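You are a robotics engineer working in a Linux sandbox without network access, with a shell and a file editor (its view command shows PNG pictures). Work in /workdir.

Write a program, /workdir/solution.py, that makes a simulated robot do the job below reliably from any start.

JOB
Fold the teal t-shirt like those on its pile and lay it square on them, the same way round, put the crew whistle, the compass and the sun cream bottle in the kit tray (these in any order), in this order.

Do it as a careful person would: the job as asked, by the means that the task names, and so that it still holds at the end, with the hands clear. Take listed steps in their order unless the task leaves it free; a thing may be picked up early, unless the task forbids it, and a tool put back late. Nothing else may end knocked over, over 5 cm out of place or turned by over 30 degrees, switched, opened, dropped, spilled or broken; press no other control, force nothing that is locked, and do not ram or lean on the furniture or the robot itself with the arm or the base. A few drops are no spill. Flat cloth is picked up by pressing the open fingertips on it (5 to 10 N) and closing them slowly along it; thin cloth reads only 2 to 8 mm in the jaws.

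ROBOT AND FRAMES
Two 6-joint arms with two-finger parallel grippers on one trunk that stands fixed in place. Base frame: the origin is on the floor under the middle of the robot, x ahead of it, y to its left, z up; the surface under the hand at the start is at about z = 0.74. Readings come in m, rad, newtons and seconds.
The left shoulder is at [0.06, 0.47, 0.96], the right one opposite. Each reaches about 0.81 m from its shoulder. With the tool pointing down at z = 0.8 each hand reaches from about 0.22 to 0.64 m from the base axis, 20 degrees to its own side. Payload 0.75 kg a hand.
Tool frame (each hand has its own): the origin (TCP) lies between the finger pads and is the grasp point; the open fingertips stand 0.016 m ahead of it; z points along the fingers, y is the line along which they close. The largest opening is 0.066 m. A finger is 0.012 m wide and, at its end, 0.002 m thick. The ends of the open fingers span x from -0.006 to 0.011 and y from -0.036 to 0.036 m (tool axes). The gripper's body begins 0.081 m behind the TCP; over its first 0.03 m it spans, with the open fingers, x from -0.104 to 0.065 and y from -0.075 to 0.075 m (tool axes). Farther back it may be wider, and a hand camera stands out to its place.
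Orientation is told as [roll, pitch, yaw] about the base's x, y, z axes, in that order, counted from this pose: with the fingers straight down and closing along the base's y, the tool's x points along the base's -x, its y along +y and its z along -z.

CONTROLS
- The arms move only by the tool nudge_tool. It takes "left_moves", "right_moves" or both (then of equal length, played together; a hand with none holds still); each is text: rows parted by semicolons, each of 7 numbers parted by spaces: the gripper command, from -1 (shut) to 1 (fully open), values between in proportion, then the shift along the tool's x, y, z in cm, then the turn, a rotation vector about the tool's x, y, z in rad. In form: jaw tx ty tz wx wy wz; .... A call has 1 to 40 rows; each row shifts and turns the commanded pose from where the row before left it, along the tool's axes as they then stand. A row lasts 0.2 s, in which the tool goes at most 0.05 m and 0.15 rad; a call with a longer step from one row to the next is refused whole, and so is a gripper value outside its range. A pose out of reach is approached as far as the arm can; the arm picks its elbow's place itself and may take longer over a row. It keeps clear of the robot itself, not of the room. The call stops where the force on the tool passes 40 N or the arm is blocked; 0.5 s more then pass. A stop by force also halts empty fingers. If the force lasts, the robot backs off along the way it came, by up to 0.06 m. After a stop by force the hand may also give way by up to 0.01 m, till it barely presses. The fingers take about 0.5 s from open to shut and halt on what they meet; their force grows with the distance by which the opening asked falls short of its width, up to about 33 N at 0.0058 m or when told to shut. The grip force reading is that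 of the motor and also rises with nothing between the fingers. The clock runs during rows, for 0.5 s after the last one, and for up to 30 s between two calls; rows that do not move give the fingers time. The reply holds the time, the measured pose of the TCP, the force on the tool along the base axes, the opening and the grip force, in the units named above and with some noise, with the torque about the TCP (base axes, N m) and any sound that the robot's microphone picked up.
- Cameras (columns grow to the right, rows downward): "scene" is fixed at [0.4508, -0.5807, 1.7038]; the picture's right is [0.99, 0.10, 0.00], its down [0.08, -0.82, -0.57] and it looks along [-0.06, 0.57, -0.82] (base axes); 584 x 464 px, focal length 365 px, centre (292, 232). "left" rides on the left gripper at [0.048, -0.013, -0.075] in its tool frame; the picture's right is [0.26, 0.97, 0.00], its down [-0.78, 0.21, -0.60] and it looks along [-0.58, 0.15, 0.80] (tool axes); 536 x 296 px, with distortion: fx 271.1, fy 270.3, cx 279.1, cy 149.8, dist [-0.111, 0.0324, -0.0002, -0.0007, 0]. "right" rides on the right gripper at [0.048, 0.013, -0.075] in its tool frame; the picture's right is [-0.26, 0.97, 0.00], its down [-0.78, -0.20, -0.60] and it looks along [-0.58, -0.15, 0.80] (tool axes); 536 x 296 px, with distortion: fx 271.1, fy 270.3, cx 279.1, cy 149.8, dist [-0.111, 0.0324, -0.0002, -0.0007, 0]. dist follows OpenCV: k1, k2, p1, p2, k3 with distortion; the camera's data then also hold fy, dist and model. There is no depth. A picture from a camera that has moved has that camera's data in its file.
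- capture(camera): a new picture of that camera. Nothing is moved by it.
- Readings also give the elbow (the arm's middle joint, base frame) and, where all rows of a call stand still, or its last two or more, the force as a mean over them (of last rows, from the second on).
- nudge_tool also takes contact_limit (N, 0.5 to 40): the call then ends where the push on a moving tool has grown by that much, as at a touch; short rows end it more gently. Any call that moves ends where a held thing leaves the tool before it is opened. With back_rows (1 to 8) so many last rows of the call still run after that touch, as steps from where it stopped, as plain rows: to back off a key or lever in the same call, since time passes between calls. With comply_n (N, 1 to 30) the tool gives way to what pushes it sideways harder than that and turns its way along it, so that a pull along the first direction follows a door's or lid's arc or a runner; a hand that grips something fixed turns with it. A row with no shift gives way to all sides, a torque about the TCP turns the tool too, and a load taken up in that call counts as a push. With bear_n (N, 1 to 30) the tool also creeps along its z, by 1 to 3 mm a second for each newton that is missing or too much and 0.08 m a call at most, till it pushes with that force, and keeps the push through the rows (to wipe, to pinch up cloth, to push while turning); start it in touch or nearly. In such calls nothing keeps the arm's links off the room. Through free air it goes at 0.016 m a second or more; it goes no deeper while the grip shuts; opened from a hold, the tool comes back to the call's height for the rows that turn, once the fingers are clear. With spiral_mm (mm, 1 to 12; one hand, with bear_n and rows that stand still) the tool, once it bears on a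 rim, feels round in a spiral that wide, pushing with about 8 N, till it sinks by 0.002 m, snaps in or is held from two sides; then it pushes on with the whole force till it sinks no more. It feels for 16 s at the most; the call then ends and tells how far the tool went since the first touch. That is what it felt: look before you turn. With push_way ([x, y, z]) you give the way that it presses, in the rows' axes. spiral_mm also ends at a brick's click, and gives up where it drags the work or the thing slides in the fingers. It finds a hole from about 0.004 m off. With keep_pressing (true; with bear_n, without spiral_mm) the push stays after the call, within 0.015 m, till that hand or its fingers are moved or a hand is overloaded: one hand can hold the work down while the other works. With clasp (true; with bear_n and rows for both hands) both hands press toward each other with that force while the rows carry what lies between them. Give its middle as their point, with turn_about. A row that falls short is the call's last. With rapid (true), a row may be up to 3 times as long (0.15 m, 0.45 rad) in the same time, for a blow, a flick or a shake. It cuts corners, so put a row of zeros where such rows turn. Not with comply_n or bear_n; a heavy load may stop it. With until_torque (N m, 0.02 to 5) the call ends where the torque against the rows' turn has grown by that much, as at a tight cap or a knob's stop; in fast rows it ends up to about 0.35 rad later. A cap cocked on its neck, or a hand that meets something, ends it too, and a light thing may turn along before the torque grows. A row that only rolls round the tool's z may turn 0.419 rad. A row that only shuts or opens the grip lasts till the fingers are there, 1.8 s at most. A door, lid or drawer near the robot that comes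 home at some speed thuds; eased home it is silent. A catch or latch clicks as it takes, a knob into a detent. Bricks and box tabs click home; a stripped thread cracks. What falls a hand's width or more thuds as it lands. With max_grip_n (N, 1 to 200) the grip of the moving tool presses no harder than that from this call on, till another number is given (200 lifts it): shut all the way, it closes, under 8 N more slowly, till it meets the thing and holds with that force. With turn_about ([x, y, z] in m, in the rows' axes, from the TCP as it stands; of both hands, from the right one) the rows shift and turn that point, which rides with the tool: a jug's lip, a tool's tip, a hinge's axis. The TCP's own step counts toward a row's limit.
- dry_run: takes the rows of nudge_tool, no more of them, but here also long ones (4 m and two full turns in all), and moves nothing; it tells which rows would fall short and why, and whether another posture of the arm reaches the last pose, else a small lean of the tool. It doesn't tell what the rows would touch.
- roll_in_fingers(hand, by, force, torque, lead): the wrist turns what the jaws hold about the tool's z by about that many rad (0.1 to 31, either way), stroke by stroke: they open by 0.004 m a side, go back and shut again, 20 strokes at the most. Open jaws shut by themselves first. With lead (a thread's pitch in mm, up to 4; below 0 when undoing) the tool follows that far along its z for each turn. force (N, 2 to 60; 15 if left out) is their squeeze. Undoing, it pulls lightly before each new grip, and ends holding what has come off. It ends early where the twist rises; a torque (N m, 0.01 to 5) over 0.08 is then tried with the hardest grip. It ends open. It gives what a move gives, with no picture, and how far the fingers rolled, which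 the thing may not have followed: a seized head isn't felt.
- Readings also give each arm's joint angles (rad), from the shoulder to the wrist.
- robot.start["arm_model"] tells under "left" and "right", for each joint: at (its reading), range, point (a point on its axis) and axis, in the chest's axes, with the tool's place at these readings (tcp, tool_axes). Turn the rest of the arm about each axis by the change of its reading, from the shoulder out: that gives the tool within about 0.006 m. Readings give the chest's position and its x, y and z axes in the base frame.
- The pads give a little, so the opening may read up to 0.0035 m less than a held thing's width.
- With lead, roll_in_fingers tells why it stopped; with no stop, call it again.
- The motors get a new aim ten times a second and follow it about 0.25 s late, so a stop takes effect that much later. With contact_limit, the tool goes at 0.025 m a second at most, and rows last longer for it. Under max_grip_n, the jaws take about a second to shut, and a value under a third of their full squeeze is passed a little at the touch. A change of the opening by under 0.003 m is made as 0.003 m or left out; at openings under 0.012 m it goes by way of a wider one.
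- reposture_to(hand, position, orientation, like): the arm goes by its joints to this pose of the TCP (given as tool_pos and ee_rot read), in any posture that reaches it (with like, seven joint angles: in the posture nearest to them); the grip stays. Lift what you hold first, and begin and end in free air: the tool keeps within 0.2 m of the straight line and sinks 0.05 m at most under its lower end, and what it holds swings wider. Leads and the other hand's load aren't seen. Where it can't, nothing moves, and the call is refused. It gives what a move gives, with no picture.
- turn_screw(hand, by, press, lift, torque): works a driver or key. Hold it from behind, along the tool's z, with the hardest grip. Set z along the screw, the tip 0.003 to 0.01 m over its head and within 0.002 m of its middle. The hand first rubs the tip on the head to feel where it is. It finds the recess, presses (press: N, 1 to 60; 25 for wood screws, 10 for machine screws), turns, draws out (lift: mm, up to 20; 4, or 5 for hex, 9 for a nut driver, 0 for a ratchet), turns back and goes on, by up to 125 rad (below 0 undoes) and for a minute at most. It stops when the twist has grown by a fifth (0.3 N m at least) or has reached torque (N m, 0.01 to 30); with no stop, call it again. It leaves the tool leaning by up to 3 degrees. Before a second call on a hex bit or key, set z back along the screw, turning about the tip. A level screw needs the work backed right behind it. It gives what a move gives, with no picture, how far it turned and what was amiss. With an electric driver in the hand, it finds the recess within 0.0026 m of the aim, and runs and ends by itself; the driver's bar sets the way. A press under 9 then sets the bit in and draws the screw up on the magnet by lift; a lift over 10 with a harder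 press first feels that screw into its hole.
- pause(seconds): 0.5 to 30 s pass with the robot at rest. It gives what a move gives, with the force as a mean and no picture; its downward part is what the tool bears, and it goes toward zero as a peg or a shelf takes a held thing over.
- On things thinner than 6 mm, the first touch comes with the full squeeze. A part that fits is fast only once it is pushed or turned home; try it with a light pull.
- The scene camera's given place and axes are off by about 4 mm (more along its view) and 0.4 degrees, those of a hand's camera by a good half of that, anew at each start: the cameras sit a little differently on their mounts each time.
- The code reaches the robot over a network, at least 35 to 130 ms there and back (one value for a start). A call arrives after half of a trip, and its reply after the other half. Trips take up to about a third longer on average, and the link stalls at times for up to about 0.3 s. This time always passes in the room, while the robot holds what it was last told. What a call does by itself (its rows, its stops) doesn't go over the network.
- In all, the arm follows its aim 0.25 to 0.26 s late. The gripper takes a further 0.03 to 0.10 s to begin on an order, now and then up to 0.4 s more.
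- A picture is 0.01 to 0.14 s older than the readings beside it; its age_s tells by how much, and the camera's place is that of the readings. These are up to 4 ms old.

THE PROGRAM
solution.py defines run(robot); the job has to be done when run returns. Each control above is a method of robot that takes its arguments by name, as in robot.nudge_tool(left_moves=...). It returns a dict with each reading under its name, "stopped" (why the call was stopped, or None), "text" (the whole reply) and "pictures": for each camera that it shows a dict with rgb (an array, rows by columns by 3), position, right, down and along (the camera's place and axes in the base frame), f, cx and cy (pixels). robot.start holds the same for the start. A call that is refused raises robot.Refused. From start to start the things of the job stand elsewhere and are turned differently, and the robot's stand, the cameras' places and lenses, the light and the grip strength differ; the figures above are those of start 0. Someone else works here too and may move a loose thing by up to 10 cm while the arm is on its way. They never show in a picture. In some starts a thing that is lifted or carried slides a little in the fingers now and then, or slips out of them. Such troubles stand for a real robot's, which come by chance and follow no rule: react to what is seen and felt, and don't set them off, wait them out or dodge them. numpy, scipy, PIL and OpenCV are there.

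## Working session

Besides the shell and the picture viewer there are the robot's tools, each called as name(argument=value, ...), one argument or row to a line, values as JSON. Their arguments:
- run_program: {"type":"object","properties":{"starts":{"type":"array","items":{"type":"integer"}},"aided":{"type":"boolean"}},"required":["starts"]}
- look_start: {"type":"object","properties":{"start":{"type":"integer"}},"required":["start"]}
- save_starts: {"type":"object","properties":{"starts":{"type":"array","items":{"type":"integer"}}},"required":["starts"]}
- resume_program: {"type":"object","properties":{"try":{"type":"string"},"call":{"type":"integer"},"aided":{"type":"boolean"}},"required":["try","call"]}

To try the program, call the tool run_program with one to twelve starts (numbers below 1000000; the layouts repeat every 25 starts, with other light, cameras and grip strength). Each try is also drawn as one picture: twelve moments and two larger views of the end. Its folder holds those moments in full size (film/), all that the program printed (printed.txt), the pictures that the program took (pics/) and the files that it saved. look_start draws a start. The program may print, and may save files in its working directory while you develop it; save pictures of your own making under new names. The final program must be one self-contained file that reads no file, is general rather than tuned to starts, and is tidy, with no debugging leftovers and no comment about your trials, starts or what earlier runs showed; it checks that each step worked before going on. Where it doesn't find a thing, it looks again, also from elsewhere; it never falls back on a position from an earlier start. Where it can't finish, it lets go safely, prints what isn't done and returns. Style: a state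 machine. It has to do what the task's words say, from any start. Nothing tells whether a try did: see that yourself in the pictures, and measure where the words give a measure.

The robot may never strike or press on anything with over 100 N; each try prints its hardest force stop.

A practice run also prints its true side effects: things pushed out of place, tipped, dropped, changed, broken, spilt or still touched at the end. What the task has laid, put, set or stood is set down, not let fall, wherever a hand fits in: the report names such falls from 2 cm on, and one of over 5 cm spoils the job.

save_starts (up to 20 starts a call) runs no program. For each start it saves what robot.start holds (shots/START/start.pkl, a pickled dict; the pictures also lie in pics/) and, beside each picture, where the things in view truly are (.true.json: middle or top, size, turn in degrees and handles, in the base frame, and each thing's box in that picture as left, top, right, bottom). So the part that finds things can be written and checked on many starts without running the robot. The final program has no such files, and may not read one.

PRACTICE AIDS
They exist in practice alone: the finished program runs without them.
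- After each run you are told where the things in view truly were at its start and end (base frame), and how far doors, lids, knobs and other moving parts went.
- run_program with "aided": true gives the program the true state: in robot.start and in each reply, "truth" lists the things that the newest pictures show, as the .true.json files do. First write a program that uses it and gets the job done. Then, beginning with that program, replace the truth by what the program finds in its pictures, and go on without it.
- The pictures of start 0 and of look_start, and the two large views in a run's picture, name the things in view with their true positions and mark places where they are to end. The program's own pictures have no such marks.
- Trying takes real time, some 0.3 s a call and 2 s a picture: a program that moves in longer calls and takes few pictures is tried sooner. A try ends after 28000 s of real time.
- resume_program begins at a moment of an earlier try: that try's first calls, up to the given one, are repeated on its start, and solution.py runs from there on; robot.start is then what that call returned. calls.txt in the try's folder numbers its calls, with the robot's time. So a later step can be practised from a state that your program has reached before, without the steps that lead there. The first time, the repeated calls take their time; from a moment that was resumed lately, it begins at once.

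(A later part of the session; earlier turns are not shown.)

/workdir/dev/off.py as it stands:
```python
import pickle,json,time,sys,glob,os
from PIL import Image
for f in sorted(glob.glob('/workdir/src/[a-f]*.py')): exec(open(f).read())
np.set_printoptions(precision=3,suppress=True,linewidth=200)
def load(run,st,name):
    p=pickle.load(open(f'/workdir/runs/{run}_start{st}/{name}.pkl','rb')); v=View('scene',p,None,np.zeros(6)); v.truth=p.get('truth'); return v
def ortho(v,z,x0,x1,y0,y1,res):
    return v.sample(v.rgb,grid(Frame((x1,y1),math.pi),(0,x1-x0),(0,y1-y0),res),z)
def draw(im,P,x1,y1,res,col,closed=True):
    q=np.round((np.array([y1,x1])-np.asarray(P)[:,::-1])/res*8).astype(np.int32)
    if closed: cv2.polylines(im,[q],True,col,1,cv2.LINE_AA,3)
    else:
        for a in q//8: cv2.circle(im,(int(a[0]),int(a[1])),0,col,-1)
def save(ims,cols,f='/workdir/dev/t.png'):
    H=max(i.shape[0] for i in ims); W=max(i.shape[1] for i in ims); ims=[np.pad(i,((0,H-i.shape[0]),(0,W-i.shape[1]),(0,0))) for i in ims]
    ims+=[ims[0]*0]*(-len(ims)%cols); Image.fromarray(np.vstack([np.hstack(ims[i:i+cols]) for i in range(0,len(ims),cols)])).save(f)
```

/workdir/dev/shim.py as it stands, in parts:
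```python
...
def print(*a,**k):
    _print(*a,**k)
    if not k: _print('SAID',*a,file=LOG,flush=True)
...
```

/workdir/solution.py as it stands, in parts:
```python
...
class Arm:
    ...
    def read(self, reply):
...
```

View /workdir/dev/t2.png

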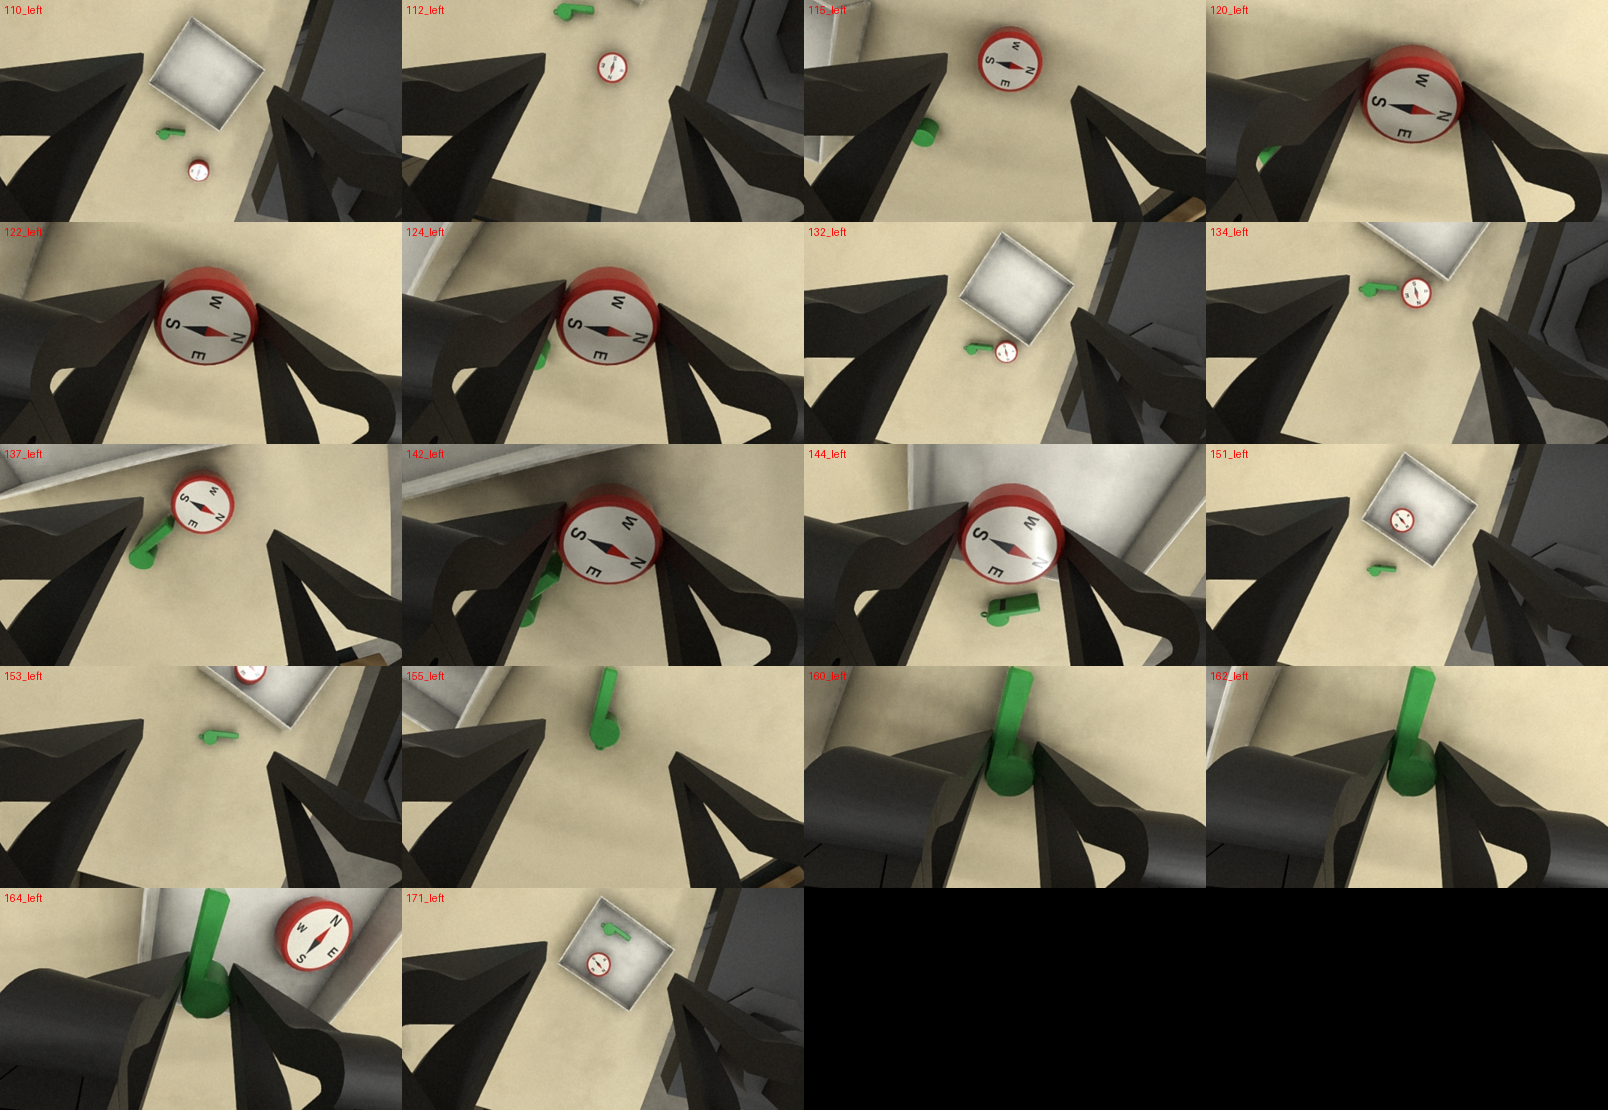

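run_program(
  starts=[878,880,883,886,890,892,893,895,898,899,918,920],
)

```text
start 878: the program ran to its end; ended at 289 s after 169 calls; force stops 0; side effects: none; picture: runs/066_start878/film.png
truly, at the start (base frame, m): teal t-shirt middle [0.461, 0.05, 0.742], its own corners (two of the hem, then the upper outer ends) [[0.229, -0.117, 0.742], [0.23, 0.216, 0.742], [0.576, 0.302, 0.743], [0.576, -0.203, 0.743]], the middle of its top edge [0.664, 0.05, 0.742], 100% lying open; crew whistle middle [0.507, 0.326, 0.75], turned 82.0 degrees; kit tray top [0.343, 0.382, 0.744], turned -59.0 degrees; compass middle [0.321, 0.531, 0.749], turned 176.0 degrees; sun cream bottle middle [0.547, -0.288, 0.783], turned -130.0 degrees; kit tray middle [0.343, 0.382, 0.757], turned -59.0 degrees; folded teal t-shirt middle [0.346, -0.318, 0.771], turned -88.0 degrees; folded teal t-shirt middle [0.345, -0.315, 0.75], turned -91.0 degrees
truly, at the end (base frame, m): teal t-shirt middle [0.337, -0.323, 0.794], its own corners (two of the hem, then the upper outer ends) [[0.423, -0.287, 0.792], [0.422, -0.338, 0.791], [0.379, -0.303, 0.796], [0.348, -0.365, 0.796]], the middle of its top edge [0.448, -0.314, 0.783], 27% lying open; crew whistle middle [0.378, 0.368, 0.754], turned 34.0 degrees; kit tray top [0.343, 0.382, 0.744], turned -59.0 degrees; compass middle [0.343, 0.419, 0.753], turned 116.0 degrees; sun cream bottle middle [0.311, 0.365, 0.787], turned -152.0 degrees; kit tray middle [0.343, 0.382, 0.757], turned -59.0 degrees; folded teal t-shirt middle [0.346, -0.32, 0.771], turned -88.0 degrees; folded teal t-shirt middle [0.345, -0.315, 0.75], turned -91.0 degrees
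The job is done.

start 880: the program ran to its end; ended at 280 s after 169 calls; force stops 0; side effects: none; picture: runs/066_start880/film.png
truly, at the start (base frame, m): teal t-shirt middle [0.461, 0.05, 0.742], its own corners (two of the hem, then the upper outer ends) [[0.229, -0.117, 0.742], [0.23, 0.216, 0.742], [0.576, 0.302, 0.743], [0.576, -0.203, 0.743]], the middle of its top edge [0.664, 0.05, 0.742], 100% lying open; crew whistle middle [0.578, 0.361, 0.75], turned -48.0 degrees; kit tray top [0.316, 0.346, 0.744], turned -89.0 degrees; compass middle [0.392, 0.502, 0.749], turned 116.0 degrees; sun cream bottle middle [0.645, -0.343, 0.783], turned -10.0 degrees; kit tray middle [0.316, 0.346, 0.757], turned -89.0 degrees; folded teal t-shirt middle [0.357, -0.295, 0.771], turned -99.0 degrees; folded teal t-shirt middle [0.355, -0.297, 0.75], turned -101.0 degrees
truly, at the end (base frame, m): teal t-shirt middle [0.345, -0.297, 0.796], its own corners (two of the hem, then the upper outer ends) [[0.432, -0.288, 0.792], [0.423, -0.334, 0.796], [0.377, -0.309, 0.789], [0.366, -0.339, 0.795]], the middle of its top edge [0.454, -0.317, 0.783], 26% lying open; crew whistle middle [0.339, 0.313, 0.754], turned 3.0 degrees; kit tray top [0.316, 0.346, 0.744], turned -89.0 degrees; compass middle [0.336, 0.373, 0.753], turned 26.0 degrees; sun cream bottle middle [0.279, 0.349, 0.787], turned 0.0 degrees; kit tray middle [0.316, 0.346, 0.757], turned -89.0 degrees; folded teal t-shirt middle [0.357, -0.295, 0.771], turned -99.0 degrees; folded teal t-shirt middle [0.355, -0.297, 0.75], turned -101.0 degrees
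The job is done.

start 883: the program ran to its end; ended at 295 s after 169 calls; force stops 0; side effects: none; picture: runs/066_start883/film.png
truly, at the start (base frame, m): teal t-shirt middle [0.461, 0.05, 0.742], its own corners (two of the hem, then the upper outer ends) [[0.229, -0.117, 0.742], [0.23, 0.216, 0.742], [0.576, 0.302, 0.743], [0.576, -0.203, 0.743]], the middle of its top edge [0.664, 0.05, 0.742], 100% lying open; crew whistle middle [0.322, 0.481, 0.75], turned -80.0 degrees; kit tray top [0.389, 0.345, 0.744], turned -89.0 degrees; compass middle [0.257, 0.536, 0.749], turned 58.0 degrees; sun cream bottle middle [0.593, -0.311, 0.783], turned 176.0 degrees; kit tray middle [0.389, 0.345, 0.757], turned -89.0 degrees; folded teal t-shirt middle [0.401, -0.34, 0.771], turned -100.0 degrees; folded teal t-shirt middle [0.399, -0.341, 0.75], turned -103.0 degrees
truly, at the end (base frame, m): teal t-shirt middle [0.39, -0.339, 0.795], its own corners (two of the hem, then the upper outer ends) [[0.46, -0.324, 0.791], [0.454, -0.37, 0.791], [0.433, -0.319, 0.789], [0.411, -0.401, 0.796]], the middle of its top edge [0.475, -0.344, 0.783], 27% lying open; crew whistle middle [0.413, 0.307, 0.754], turned 2.0 degrees; kit tray top [0.389, 0.345, 0.744], turned -89.0 degrees; compass middle [0.411, 0.373, 0.753], turned -32.0 degrees; sun cream bottle middle [0.356, 0.337, 0.787], turned -173.0 degrees; folded teal t-shirt middle [0.401, -0.34, 0.771], turned -100.0 degrees; kit tray middle [0.389, 0.345, 0.757], turned -89.0 degrees; folded teal t-shirt middle [0.399, -0.341, 0.75], turned -103.0 degrees
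The job is done.

start 886: the program ran to its end; ended at 287 s after 171 calls; force stops 0; side effects: none; picture: runs/066_start886/film.png
truly, at the start (base frame, m): teal t-shirt middle [0.461, 0.05, 0.742], its own corners (two of the hem, then the upper outer ends) [[0.229, -0.117, 0.742], [0.23, 0.216, 0.742], [0.576, 0.302, 0.743], [0.576, -0.203, 0.743]], the middle of its top edge [0.664, 0.05, 0.742], 100% lying open; crew whistle middle [0.504, 0.405, 0.75], turned -114.0 degrees; kit tray top [0.307, 0.371, 0.744], turned -94.0 degrees; compass middle [0.401, 0.532, 0.749], turned -59.0 degrees; sun cream bottle middle [0.62, -0.298, 0.783], turned 171.0 degrees; kit tray middle [0.307, 0.371, 0.757], turned -94.0 degrees; folded teal t-shirt middle [0.387, -0.32, 0.771], turned -92.0 degrees; folded teal t-shirt middle [0.385, -0.319, 0.75], turned -95.0 degrees
truly, at the end (base frame, m): teal t-shirt middle [0.38, -0.328, 0.795], its own corners (two of the hem, then the upper outer ends) [[0.462, -0.326, 0.791], [0.458, -0.349, 0.792], [0.402, -0.302, 0.79], [0.395, -0.333, 0.798]], the middle of its top edge [0.49, -0.321, 0.783], 26% lying open; crew whistle middle [0.32, 0.334, 0.754], turned 175.0 degrees; kit tray top [0.307, 0.371, 0.744], turned -94.0 degrees; compass middle [0.328, 0.406, 0.753], turned 26.0 degrees; sun cream bottle middle [0.268, 0.375, 0.787], turned 178.0 degrees; kit tray middle [0.307, 0.371, 0.757], turned -94.0 degrees; folded teal t-shirt middle [0.387, -0.32, 0.771], turned -92.0 degrees; folded teal t-shirt middle [0.385, -0.319, 0.75], turned -95.0 degrees
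The job is done.

start 890: the program ran to its end; ended at 273 s after 170 calls; force stops 0; side effects: none; picture: runs/066_start890/film.png
truly, at the start (base frame, m): teal t-shirt middle [0.461, 0.05, 0.742], its own corners (two of the hem, then the upper outer ends) [[0.229, -0.117, 0.742], [0.23, 0.216, 0.742], [0.576, 0.302, 0.743], [0.576, -0.203, 0.743]], the middle of its top edge [0.664, 0.05, 0.742], 100% lying open; crew whistle middle [0.426, 0.519, 0.75], turned 171.0 degrees; kit tray top [0.352, 0.353, 0.744], turned -72.0 degrees; compass middle [0.309, 0.632, 0.749], turned -23.0 degrees; sun cream bottle middle [0.545, -0.274, 0.783], turned -41.0 degrees; kit tray middle [0.352, 0.353, 0.757], turned -72.0 degrees; folded teal t-shirt middle [0.349, -0.297, 0.771], turned -85.0 degrees; folded teal t-shirt middle [0.349, -0.291, 0.75], turned -87.0 degrees
truly, at the end (base frame, m): teal t-shirt middle [0.342, -0.312, 0.795], its own corners (two of the hem, then the upper outer ends) [[0.427, -0.266, 0.792], [0.43, -0.324, 0.793], [0.325, -0.363, 0.791], [0.381, -0.313, 0.786]], the middle of its top edge [0.454, -0.306, 0.783], 28% lying open; crew whistle middle [0.388, 0.326, 0.754], turned -166.0 degrees; kit tray top [0.352, 0.353, 0.744], turned -72.0 degrees; compass middle [0.363, 0.385, 0.753], turned -97.0 degrees; sun cream bottle middle [0.319, 0.341, 0.787], turned 17.0 degrees; kit tray middle [0.352, 0.353, 0.757], turned -72.0 degrees; folded teal t-shirt middle [0.349, -0.298, 0.771], turned -85.0 degrees; folded teal t-shirt middle [0.349, -0.291, 0.75], turned -87.0 degrees
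The job is done.

start 892: the program ran to its end; ended at 289 s after 167 calls; force stops 0; side effects: none; picture: runs/066_start892/film.png
truly, at the start (base frame, m): teal t-shirt middle [0.461, 0.05, 0.742], its own corners (two of the hem, then the upper outer ends) [[0.229, -0.117, 0.742], [0.23, 0.216, 0.742], [0.576, 0.302, 0.743], [0.576, -0.203, 0.743]], the middle of its top edge [0.664, 0.05, 0.742], 100% lying open; crew whistle middle [0.526, 0.451, 0.75], turned 164.0 degrees; kit tray top [0.316, 0.355, 0.744], turned -83.0 degrees; compass middle [0.292, 0.576, 0.749], turned -165.0 degrees; sun cream bottle middle [0.54, -0.305, 0.783], turned -29.0 degrees; kit tray middle [0.316, 0.355, 0.757], turned -83.0 degrees; folded teal t-shirt middle [0.348, -0.291, 0.771], turned -93.0 degrees; folded teal t-shirt middle [0.347, -0.29, 0.75], turned -95.0 degrees
truly, at the end (base frame, m): teal t-shirt middle [0.337, -0.294, 0.795], its own corners (two of the hem, then the upper outer ends) [[0.421, -0.27, 0.795], [0.413, -0.322, 0.794], [0.373, -0.256, 0.794], [0.359, -0.296, 0.791]], the middle of its top edge [0.45, -0.291, 0.783], 27% lying open; crew whistle middle [0.341, 0.321, 0.754], turned -177.0 degrees; kit tray top [0.317, 0.348, 0.744], turned -83.0 degrees; compass middle [0.33, 0.377, 0.753], turned 112.0 degrees; sun cream bottle middle [0.277, 0.347, 0.787], turned 6.0 degrees; kit tray middle [0.317, 0.348, 0.757], turned -83.0 degrees; folded teal t-shirt middle [0.348, -0.291, 0.771], turned -92.0 degrees; folded teal t-shirt middle [0.347, -0.29, 0.75], turned -95.0 degrees
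The job is done.

start 893: the program ran to its end; ended at 274 s after 168 calls; force stops 0; side effects: none; picture: runs/066_start893/film.png
truly, at the start (base frame, m): teal t-shirt middle [0.411, 0.0, 0.742], its own corners (two of the hem, then the upper outer ends) [[0.18, -0.167, 0.742], [0.18, 0.166, 0.742], [0.526, 0.252, 0.743], [0.526, -0.252, 0.743]], the middle of its top edge [0.614, 0.0, 0.742], 100% lying open; crew whistle middle [0.587, 0.303, 0.75], turned 105.0 degrees; kit tray top [0.313, 0.386, 0.744], turned -81.0 degrees; compass middle [0.325, 0.589, 0.749], turned 21.0 degrees; sun cream bottle middle [0.534, -0.298, 0.783], turned -43.0 degrees; kit tray middle [0.313, 0.386, 0.757], turned -81.0 degrees
truly, at the end (base frame, m): teal t-shirt middle [0.292, -0.386, 0.794], its own corners (two of the hem, then the upper outer ends) [[0.375, -0.337, 0.791], [0.378, -0.412, 0.79], [0.345, -0.382, 0.787], [0.317, -0.422, 0.796]], the middle of its top edge [0.405, -0.377, 0.783], 28% lying open; crew whistle middle [0.339, 0.349, 0.754], turned -174.0 degrees; kit tray top [0.313, 0.385, 0.744], turned -81.0 degrees; compass middle [0.327, 0.419, 0.753], turned -59.0 degrees; sun cream bottle middle [0.282, 0.373, 0.787], turned 10.0 degrees; folded teal t-shirt middle [0.305, -0.386, 0.771], turned -89.0 degrees; kit tray middle [0.313, 0.385, 0.757], turned -81.0 degrees; folded teal t-shirt middle [0.303, -0.38, 0.75], turned -92.0 degrees
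The job is done.

start 895: the program ran to its end; ended at 316 s after 192 calls; force stops 0; side effects: none; picture: runs/066_start895/film.png
truly, at the start (base frame, m): teal t-shirt middle [0.461, -0.05, 0.742], its own corners (two of the hem, then the upper outer ends) [[0.229, -0.217, 0.742], [0.23, 0.116, 0.742], [0.576, 0.202, 0.743], [0.576, -0.303, 0.743]], the middle of its top edge [0.664, -0.05, 0.742], 100% lying open; crew whistle middle [0.281, 0.403, 0.75], turned 14.0 degrees; kit tray top [0.525, 0.41, 0.744], turned 168.0 degrees; compass middle [0.383, 0.48, 0.749], turned 83.0 degrees; sun cream bottle middle [0.638, -0.316, 0.783], turned 172.0 degrees; kit tray middle [0.525, 0.41, 0.757], turned 168.0 degrees
truly, at the end (base frame, m): teal t-shirt middle [0.402, -0.437, 0.797], its own corners (two of the hem, then the upper outer ends) [[0.471, -0.415, 0.792], [0.467, -0.466, 0.791], [0.428, -0.41, 0.796], [0.443, -0.415, 0.79]], the middle of its top edge [0.517, -0.449, 0.788], 27% lying open; crew whistle middle [0.542, 0.367, 0.754], turned -18.0 degrees; kit tray top [0.525, 0.41, 0.744], turned 168.0 degrees; compass middle [0.551, 0.442, 0.753], turned 163.0 degrees; sun cream bottle middle [0.488, 0.413, 0.787], turned 171.0 degrees; folded teal t-shirt middle [0.416, -0.439, 0.771], turned -93.0 degrees; folded teal t-shirt middle [0.414, -0.439, 0.75], turned -96.0 degrees; kit tray middle [0.525, 0.41, 0.757], turned 168.0 degrees
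stack: the shirt's lower half did not come along
The job is done.

start 898: the program ran to its end; ended at 295 s after 170 calls; force stops 0; side effects: none; picture: runs/066_start898/film.png
truly, at the start (base frame, m): teal t-shirt middle [0.461, 0.05, 0.742], its own corners (two of the hem, then the upper outer ends) [[0.229, -0.117, 0.742], [0.23, 0.216, 0.742], [0.576, 0.302, 0.743], [0.576, -0.203, 0.743]], the middle of its top edge [0.664, 0.05, 0.742], 100% lying open; crew whistle middle [0.408, 0.544, 0.75], turned 62.0 degrees; kit tray top [0.547, 0.456, 0.744], turned -11.0 degrees; compass middle [0.262, 0.3, 0.749], turned -105.0 degrees; sun cream bottle middle [0.513, -0.271, 0.783], turned -86.0 degrees; kit tray middle [0.547, 0.456, 0.757], turned -11.0 degrees; folded teal t-shirt middle [0.331, -0.296, 0.771], turned -90.0 degrees
truly, at the end (base frame, m): teal t-shirt middle [0.319, -0.302, 0.794], its own corners (two of the hem, then the upper outer ends) [[0.394, -0.279, 0.791], [0.391, -0.324, 0.79], [0.358, -0.257, 0.791], [0.353, -0.349, 0.795]], the middle of its top edge [0.437, -0.3, 0.783], 28% lying open; crew whistle middle [0.567, 0.415, 0.754], turned -9.0 degrees; kit tray top [0.547, 0.456, 0.744], turned -11.0 degrees; compass middle [0.572, 0.484, 0.753], turned -26.0 degrees; sun cream bottle middle [0.511, 0.46, 0.787], turned -9.0 degrees; folded teal t-shirt middle [0.331, -0.296, 0.771], turned -90.0 degrees; folded teal t-shirt middle [0.329, -0.294, 0.75], turned -93.0 degrees; kit tray middle [0.547, 0.456, 0.757], turned -11.0 degrees
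The job is done.

start 899: the program ran to its end; ended at 290 s after 168 calls; force stops 0; side effects: none; picture: runs/066_start899/film.png
truly, at the start (base frame, m): teal t-shirt middle [0.461, 0.05, 0.742], its own corners (two of the hem, then the upper outer ends) [[0.229, -0.117, 0.742], [0.23, 0.216, 0.742], [0.576, 0.302, 0.743], [0.576, -0.203, 0.743]], the middle of its top edge [0.664, 0.05, 0.742], 100% lying open; crew whistle middle [0.468, 0.525, 0.75], turned 134.0 degrees; kit tray top [0.311, 0.341, 0.744], turned -83.0 degrees; compass middle [0.368, 0.592, 0.749], turned -78.0 degrees; sun cream bottle middle [0.605, -0.25, 0.783], turned -171.0 degrees; kit tray middle [0.311, 0.341, 0.757], turned -83.0 degrees; folded teal t-shirt middle [0.376, -0.319, 0.771], turned -98.0 degrees; folded teal t-shirt middle [0.374, -0.321, 0.75], turned -101.0 degrees
truly, at the end (base frame, m): teal t-shirt middle [0.367, -0.324, 0.795], its own corners (two of the hem, then the upper outer ends) [[0.458, -0.319, 0.792], [0.443, -0.363, 0.79], [0.422, -0.321, 0.79], [0.383, -0.38, 0.798]], the middle of its top edge [0.476, -0.331, 0.783], 26% lying open; crew whistle middle [0.333, 0.31, 0.754], turned -171.0 degrees; kit tray top [0.311, 0.341, 0.744], turned -83.0 degrees; compass middle [0.325, 0.374, 0.753], turned -158.0 degrees; sun cream bottle middle [0.271, 0.333, 0.787], turned -171.0 degrees; kit tray middle [0.311, 0.341, 0.757], turned -83.0 degrees; folded teal t-shirt middle [0.376, -0.319, 0.771], turned -98.0 degrees; folded teal t-shirt middle [0.374, -0.321, 0.75], turned -101.0 degrees
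The job is done.

start 918: the program ran to its end; ended at 293 s after 172 calls; force stops 0; side effects: none; picture: runs/066_start918/film.png
truly, at the start (base frame, m): teal t-shirt middle [0.411, 0.0, 0.742], its own corners (two of the hem, then the upper outer ends) [[0.179, -0.167, 0.742], [0.18, 0.166, 0.742], [0.526, 0.252, 0.743], [0.526, -0.253, 0.743]], the middle of its top edge [0.614, 0.0, 0.742], 100% lying open; crew whistle middle [0.587, 0.302, 0.75], turned 105.0 degrees; kit tray top [0.313, 0.385, 0.744], turned -81.0 degrees; compass middle [0.325, 0.589, 0.749], turned 21.0 degrees; sun cream bottle middle [0.534, -0.298, 0.783], turned -43.0 degrees; kit tray middle [0.313, 0.385, 0.757], turned -81.0 degrees; folded teal t-shirt middle [0.305, -0.382, 0.771], turned -89.0 degrees; folded teal t-shirt middle [0.303, -0.38, 0.75], turned -92.0 degrees
truly, at the end (base frame, m): teal t-shirt middle [0.3, -0.384, 0.795], its own corners (two of the hem, then the upper outer ends) [[0.372, -0.36, 0.791], [0.368, -0.396, 0.791], [0.349, -0.374, 0.788], [0.327, -0.447, 0.8]], the middle of its top edge [0.417, -0.391, 0.791], 27% lying open; crew whistle middle [0.34, 0.348, 0.754], turned -172.0 degrees; kit tray top [0.314, 0.38, 0.744], turned -82.0 degrees; compass middle [0.329, 0.41, 0.753], turned -62.0 degrees; sun cream bottle middle [0.281, 0.373, 0.787], turned 12.0 degrees; folded teal t-shirt middle [0.305, -0.383, 0.771], turned -89.0 degrees; kit tray middle [0.314, 0.38, 0.757], turned -82.0 degrees
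The job is done.

start 920: the program ran to its end; ended at 279 s after 166 calls; force stops 0; side effects: none; picture: runs/066_start920/film.png
truly, at the start (base frame, m): teal t-shirt middle [0.461, -0.05, 0.742], its own corners (two of the hem, then the upper outer ends) [[0.229, -0.217, 0.742], [0.23, 0.116, 0.742], [0.576, 0.202, 0.743], [0.576, -0.303, 0.743]], the middle of its top edge [0.664, -0.05, 0.742], 100% lying open; crew whistle middle [0.281, 0.403, 0.75], turned 14.0 degrees; kit tray top [0.525, 0.41, 0.744], turned 168.0 degrees; compass middle [0.383, 0.48, 0.749], turned 83.0 degrees; sun cream bottle middle [0.638, -0.316, 0.783], turned 172.0 degrees; folded teal t-shirt middle [0.416, -0.439, 0.771], turned -93.0 degrees; folded teal t-shirt middle [0.414, -0.439, 0.75], turned -96.0 degrees; kit tray middle [0.525, 0.41, 0.757], turned 168.0 degrees
truly, at the end (base frame, m): teal t-shirt middle [0.399, -0.431, 0.795], its own corners (two of the hem, then the upper outer ends) [[0.462, -0.414, 0.79], [0.459, -0.469, 0.794], [0.407, -0.392, 0.796], [0.445, -0.435, 0.786]], the middle of its top edge [0.521, -0.453, 0.783], 28% lying open; crew whistle middle [0.548, 0.367, 0.754], turned -10.0 degrees; kit tray top [0.525, 0.41, 0.744], turned 168.0 degrees; compass middle [0.556, 0.438, 0.753], turned 159.0 degrees; sun cream bottle middle [0.492, 0.413, 0.787], turned 172.0 degrees; folded teal t-shirt middle [0.416, -0.441, 0.771], turned -92.0 degrees; folded teal t-shirt middle [0.414, -0.439, 0.75], turned -96.0 degrees; kit tray middle [0.525, 0.41, 0.757], turned 168.0 degrees
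The job is done.
```

```bash
cd /workdir && cp solution.py dev/final_066.py && cmp solution.py runs/066_start878/solution.py && echo "same as run 066"; python3 dev/stacks.py 066; for d in runs/066_start*; do echo "$d: $(tr '\n' '|' < $d/printed.txt)"; done
```

```text
same as run 066
runs/066_start878: The job is done.|
runs/066_start880: The job is done.|
runs/066_start883: The job is done.|
runs/066_start886: The job is done.|
runs/066_start890: The job is done.|
runs/066_start892: The job is done.|
runs/066_start893: The job is done.|
runs/066_start895: stack: the shirt's lower half did not come along|The job is done.|
runs/066_start898: The job is done.|
runs/066_start899: The job is done.|
runs/066_start918: The job is done.|
runs/066_start920: The job is done.|
```

View /workdir/dev/t.png

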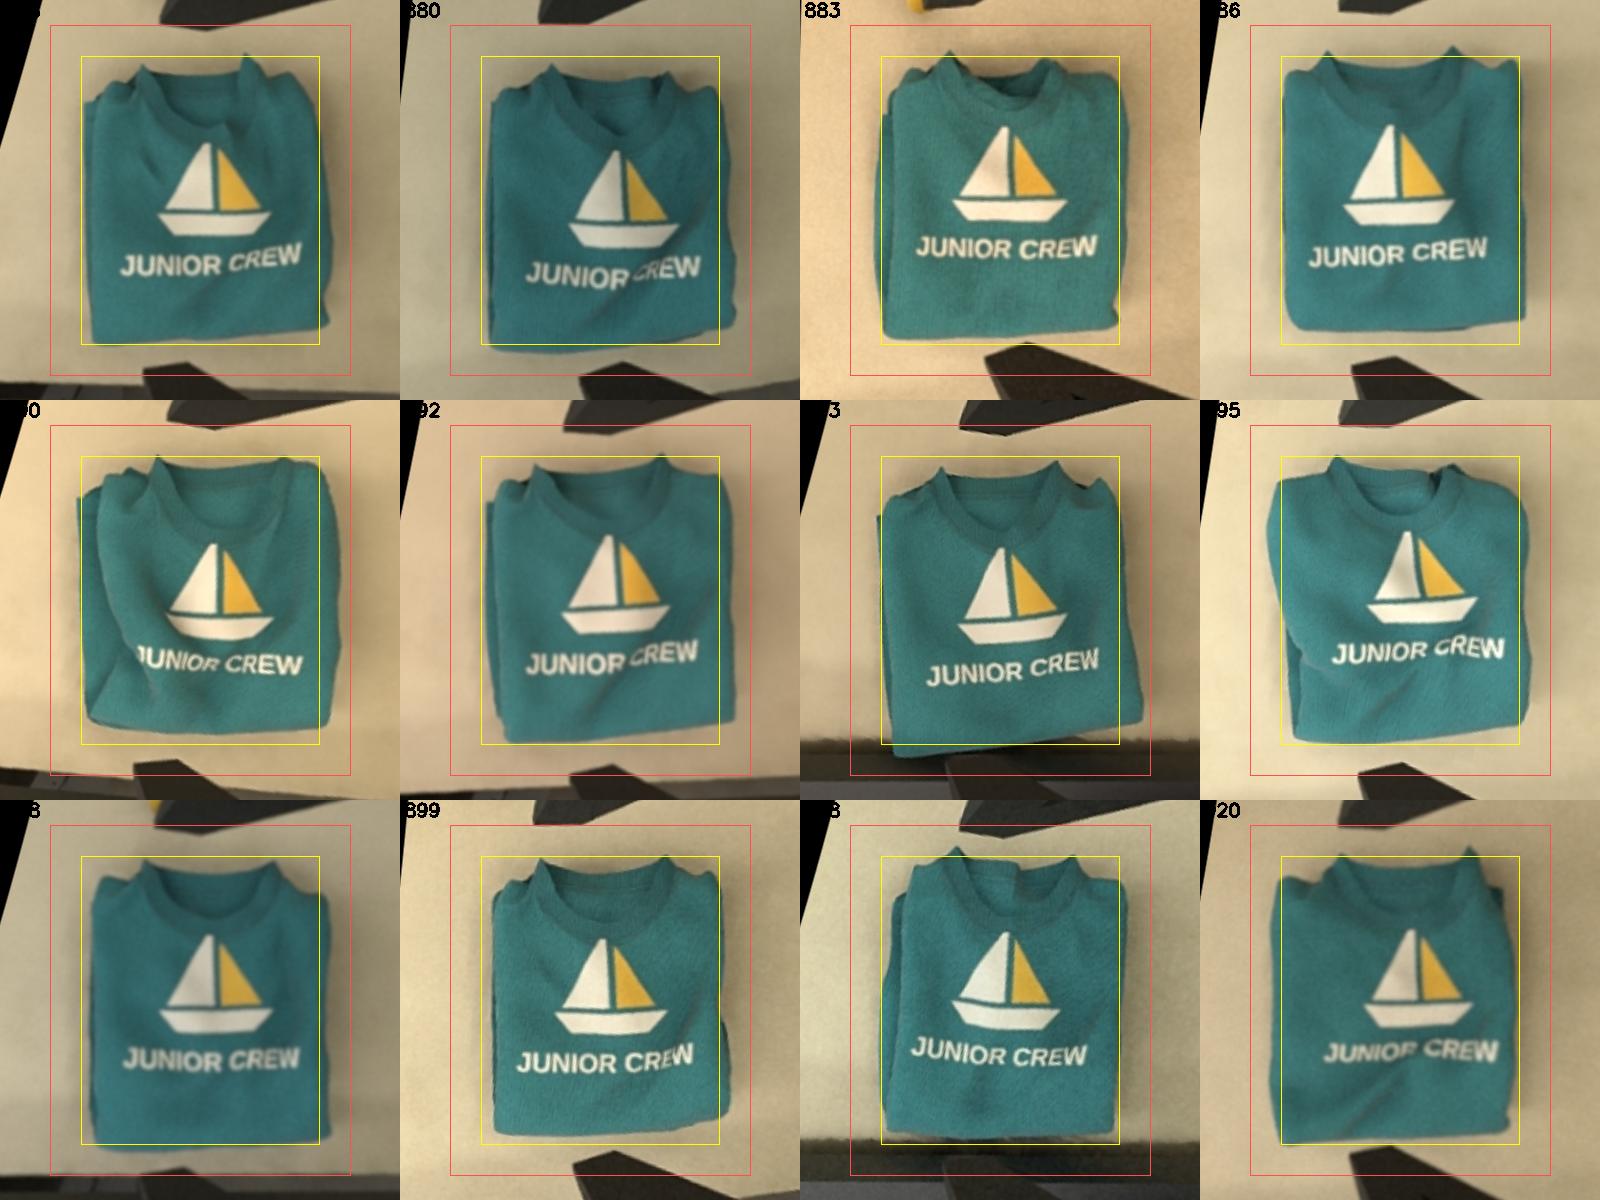

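```bash
cd /workdir && python3 - <<'E'
from PIL import Image, ImageDraw
import os
d='runs/066_start890/pics'
fs=sorted(f[:-4] for f in os.listdir(d) if f.endswith('png'))
fs=[f for f in fs if '020'<f<'112'][:12]
W,H=536,296
im=Image.new('RGB',(W*3,H*4))
for i,f in enumerate(fs):
    a=Image.open(f'{d}/{f}.png').resize((W,H)); ImageDraw.Draw(a).text((4,4),f,fill='red'); im.paste(a,(i%3*W,i//3*H))
im.save('dev/t2.png')
E
grep -n -E "^(import|from) " solution.py; grep -n -i -E "truth|open\(|pickle|imwrite|\.save|debug|todo" solution.py; grep -n "print(" solution.py; python3 -c "import ast;ast.parse(open('solution.py').read());print('parses')"
```

```text
8:import math
9:from collections import Counter
11:import cv2
12:import numpy as np
13:from scipy.optimize import minimize
14:from scipy.spatial.transform import Rotation
878:def packet_by_print(view, near, z):
901:        seen = packet_by_print(view, guess.middle.origin, TABLE + 0.025) or guess
1017:    top = packet_by_print(view, pile.middle.origin, PILE_TOP + 0.028)
1091:    def footprint(self):
1450:                print('%s: tried too often' % state.__name__)
1455:                print('%s: %s' % (state.__name__, reason))
1473:            print('park: %s' % reason)
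1476:        print('Not done: ' + '; '.join(undone) if undone else 'The job is done.')
1581:        print('put_in_tray: the %s met something on its way down' % self.thing.name)
1599:            print('the %s slid in the fingers' % self.thing.name)
parses
```

View /workdir/dev/t2.png

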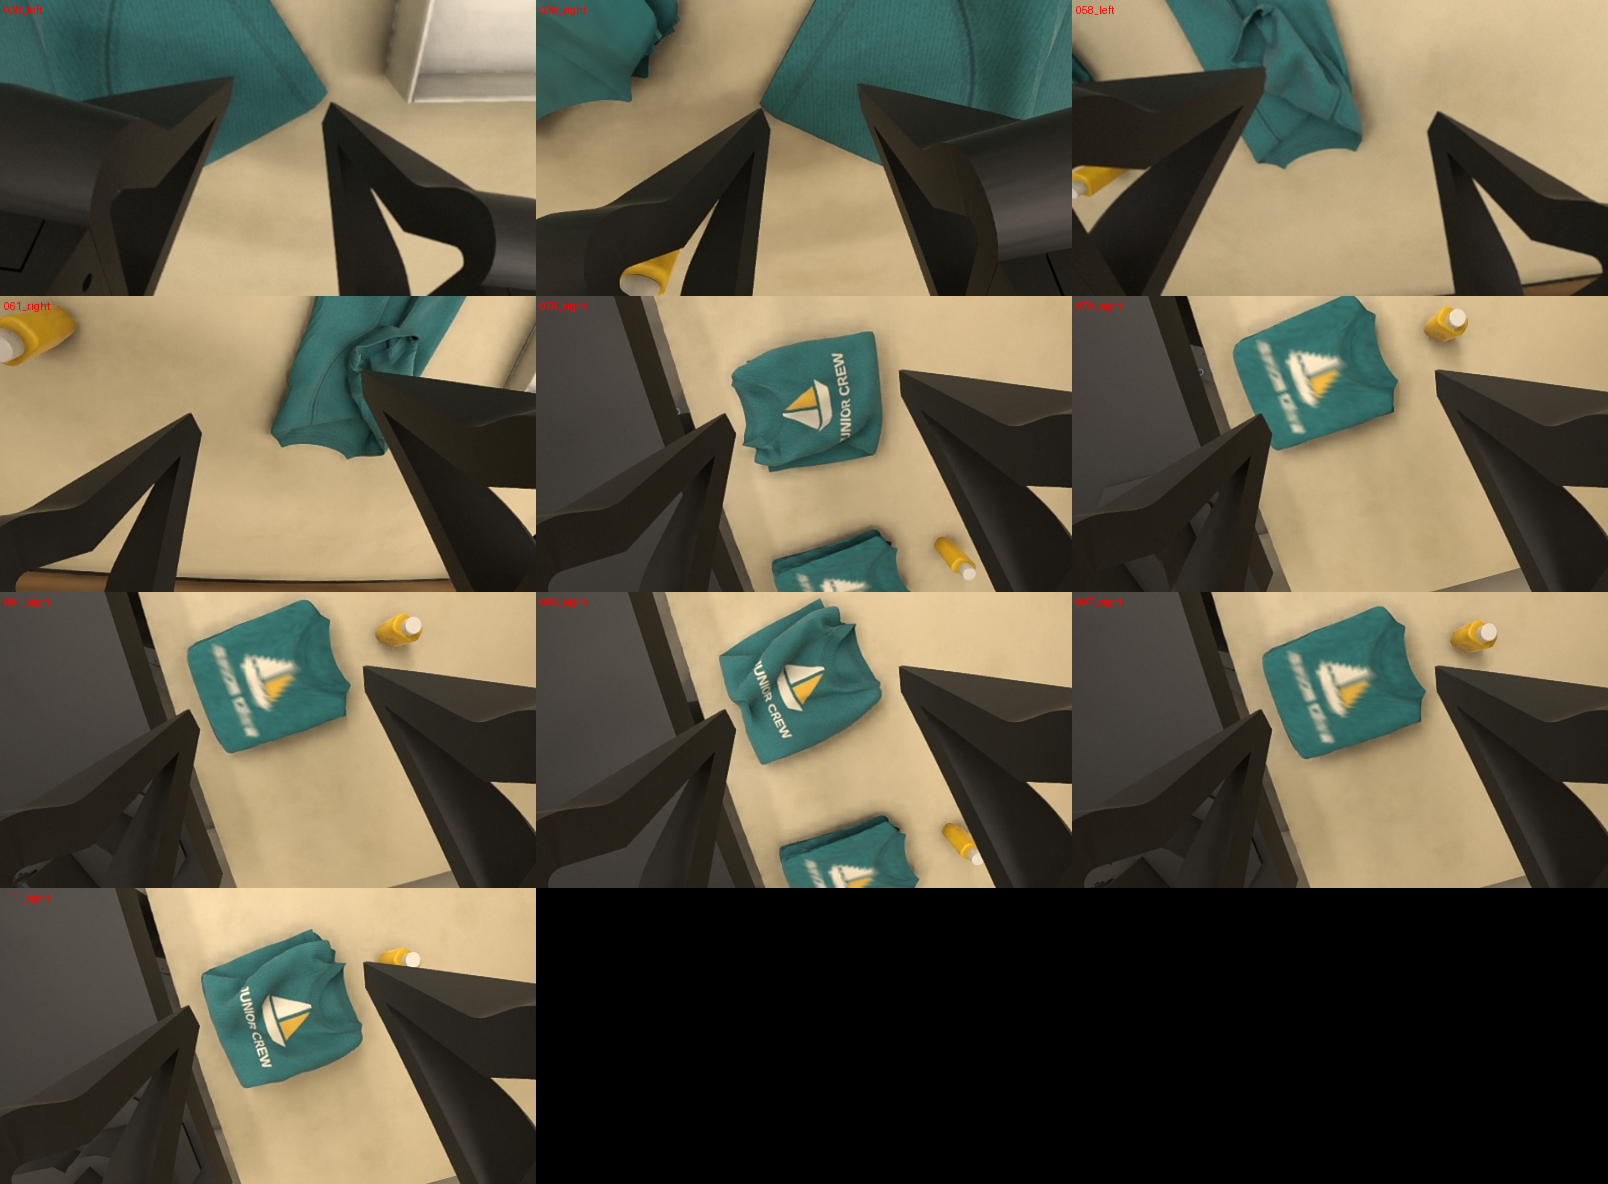

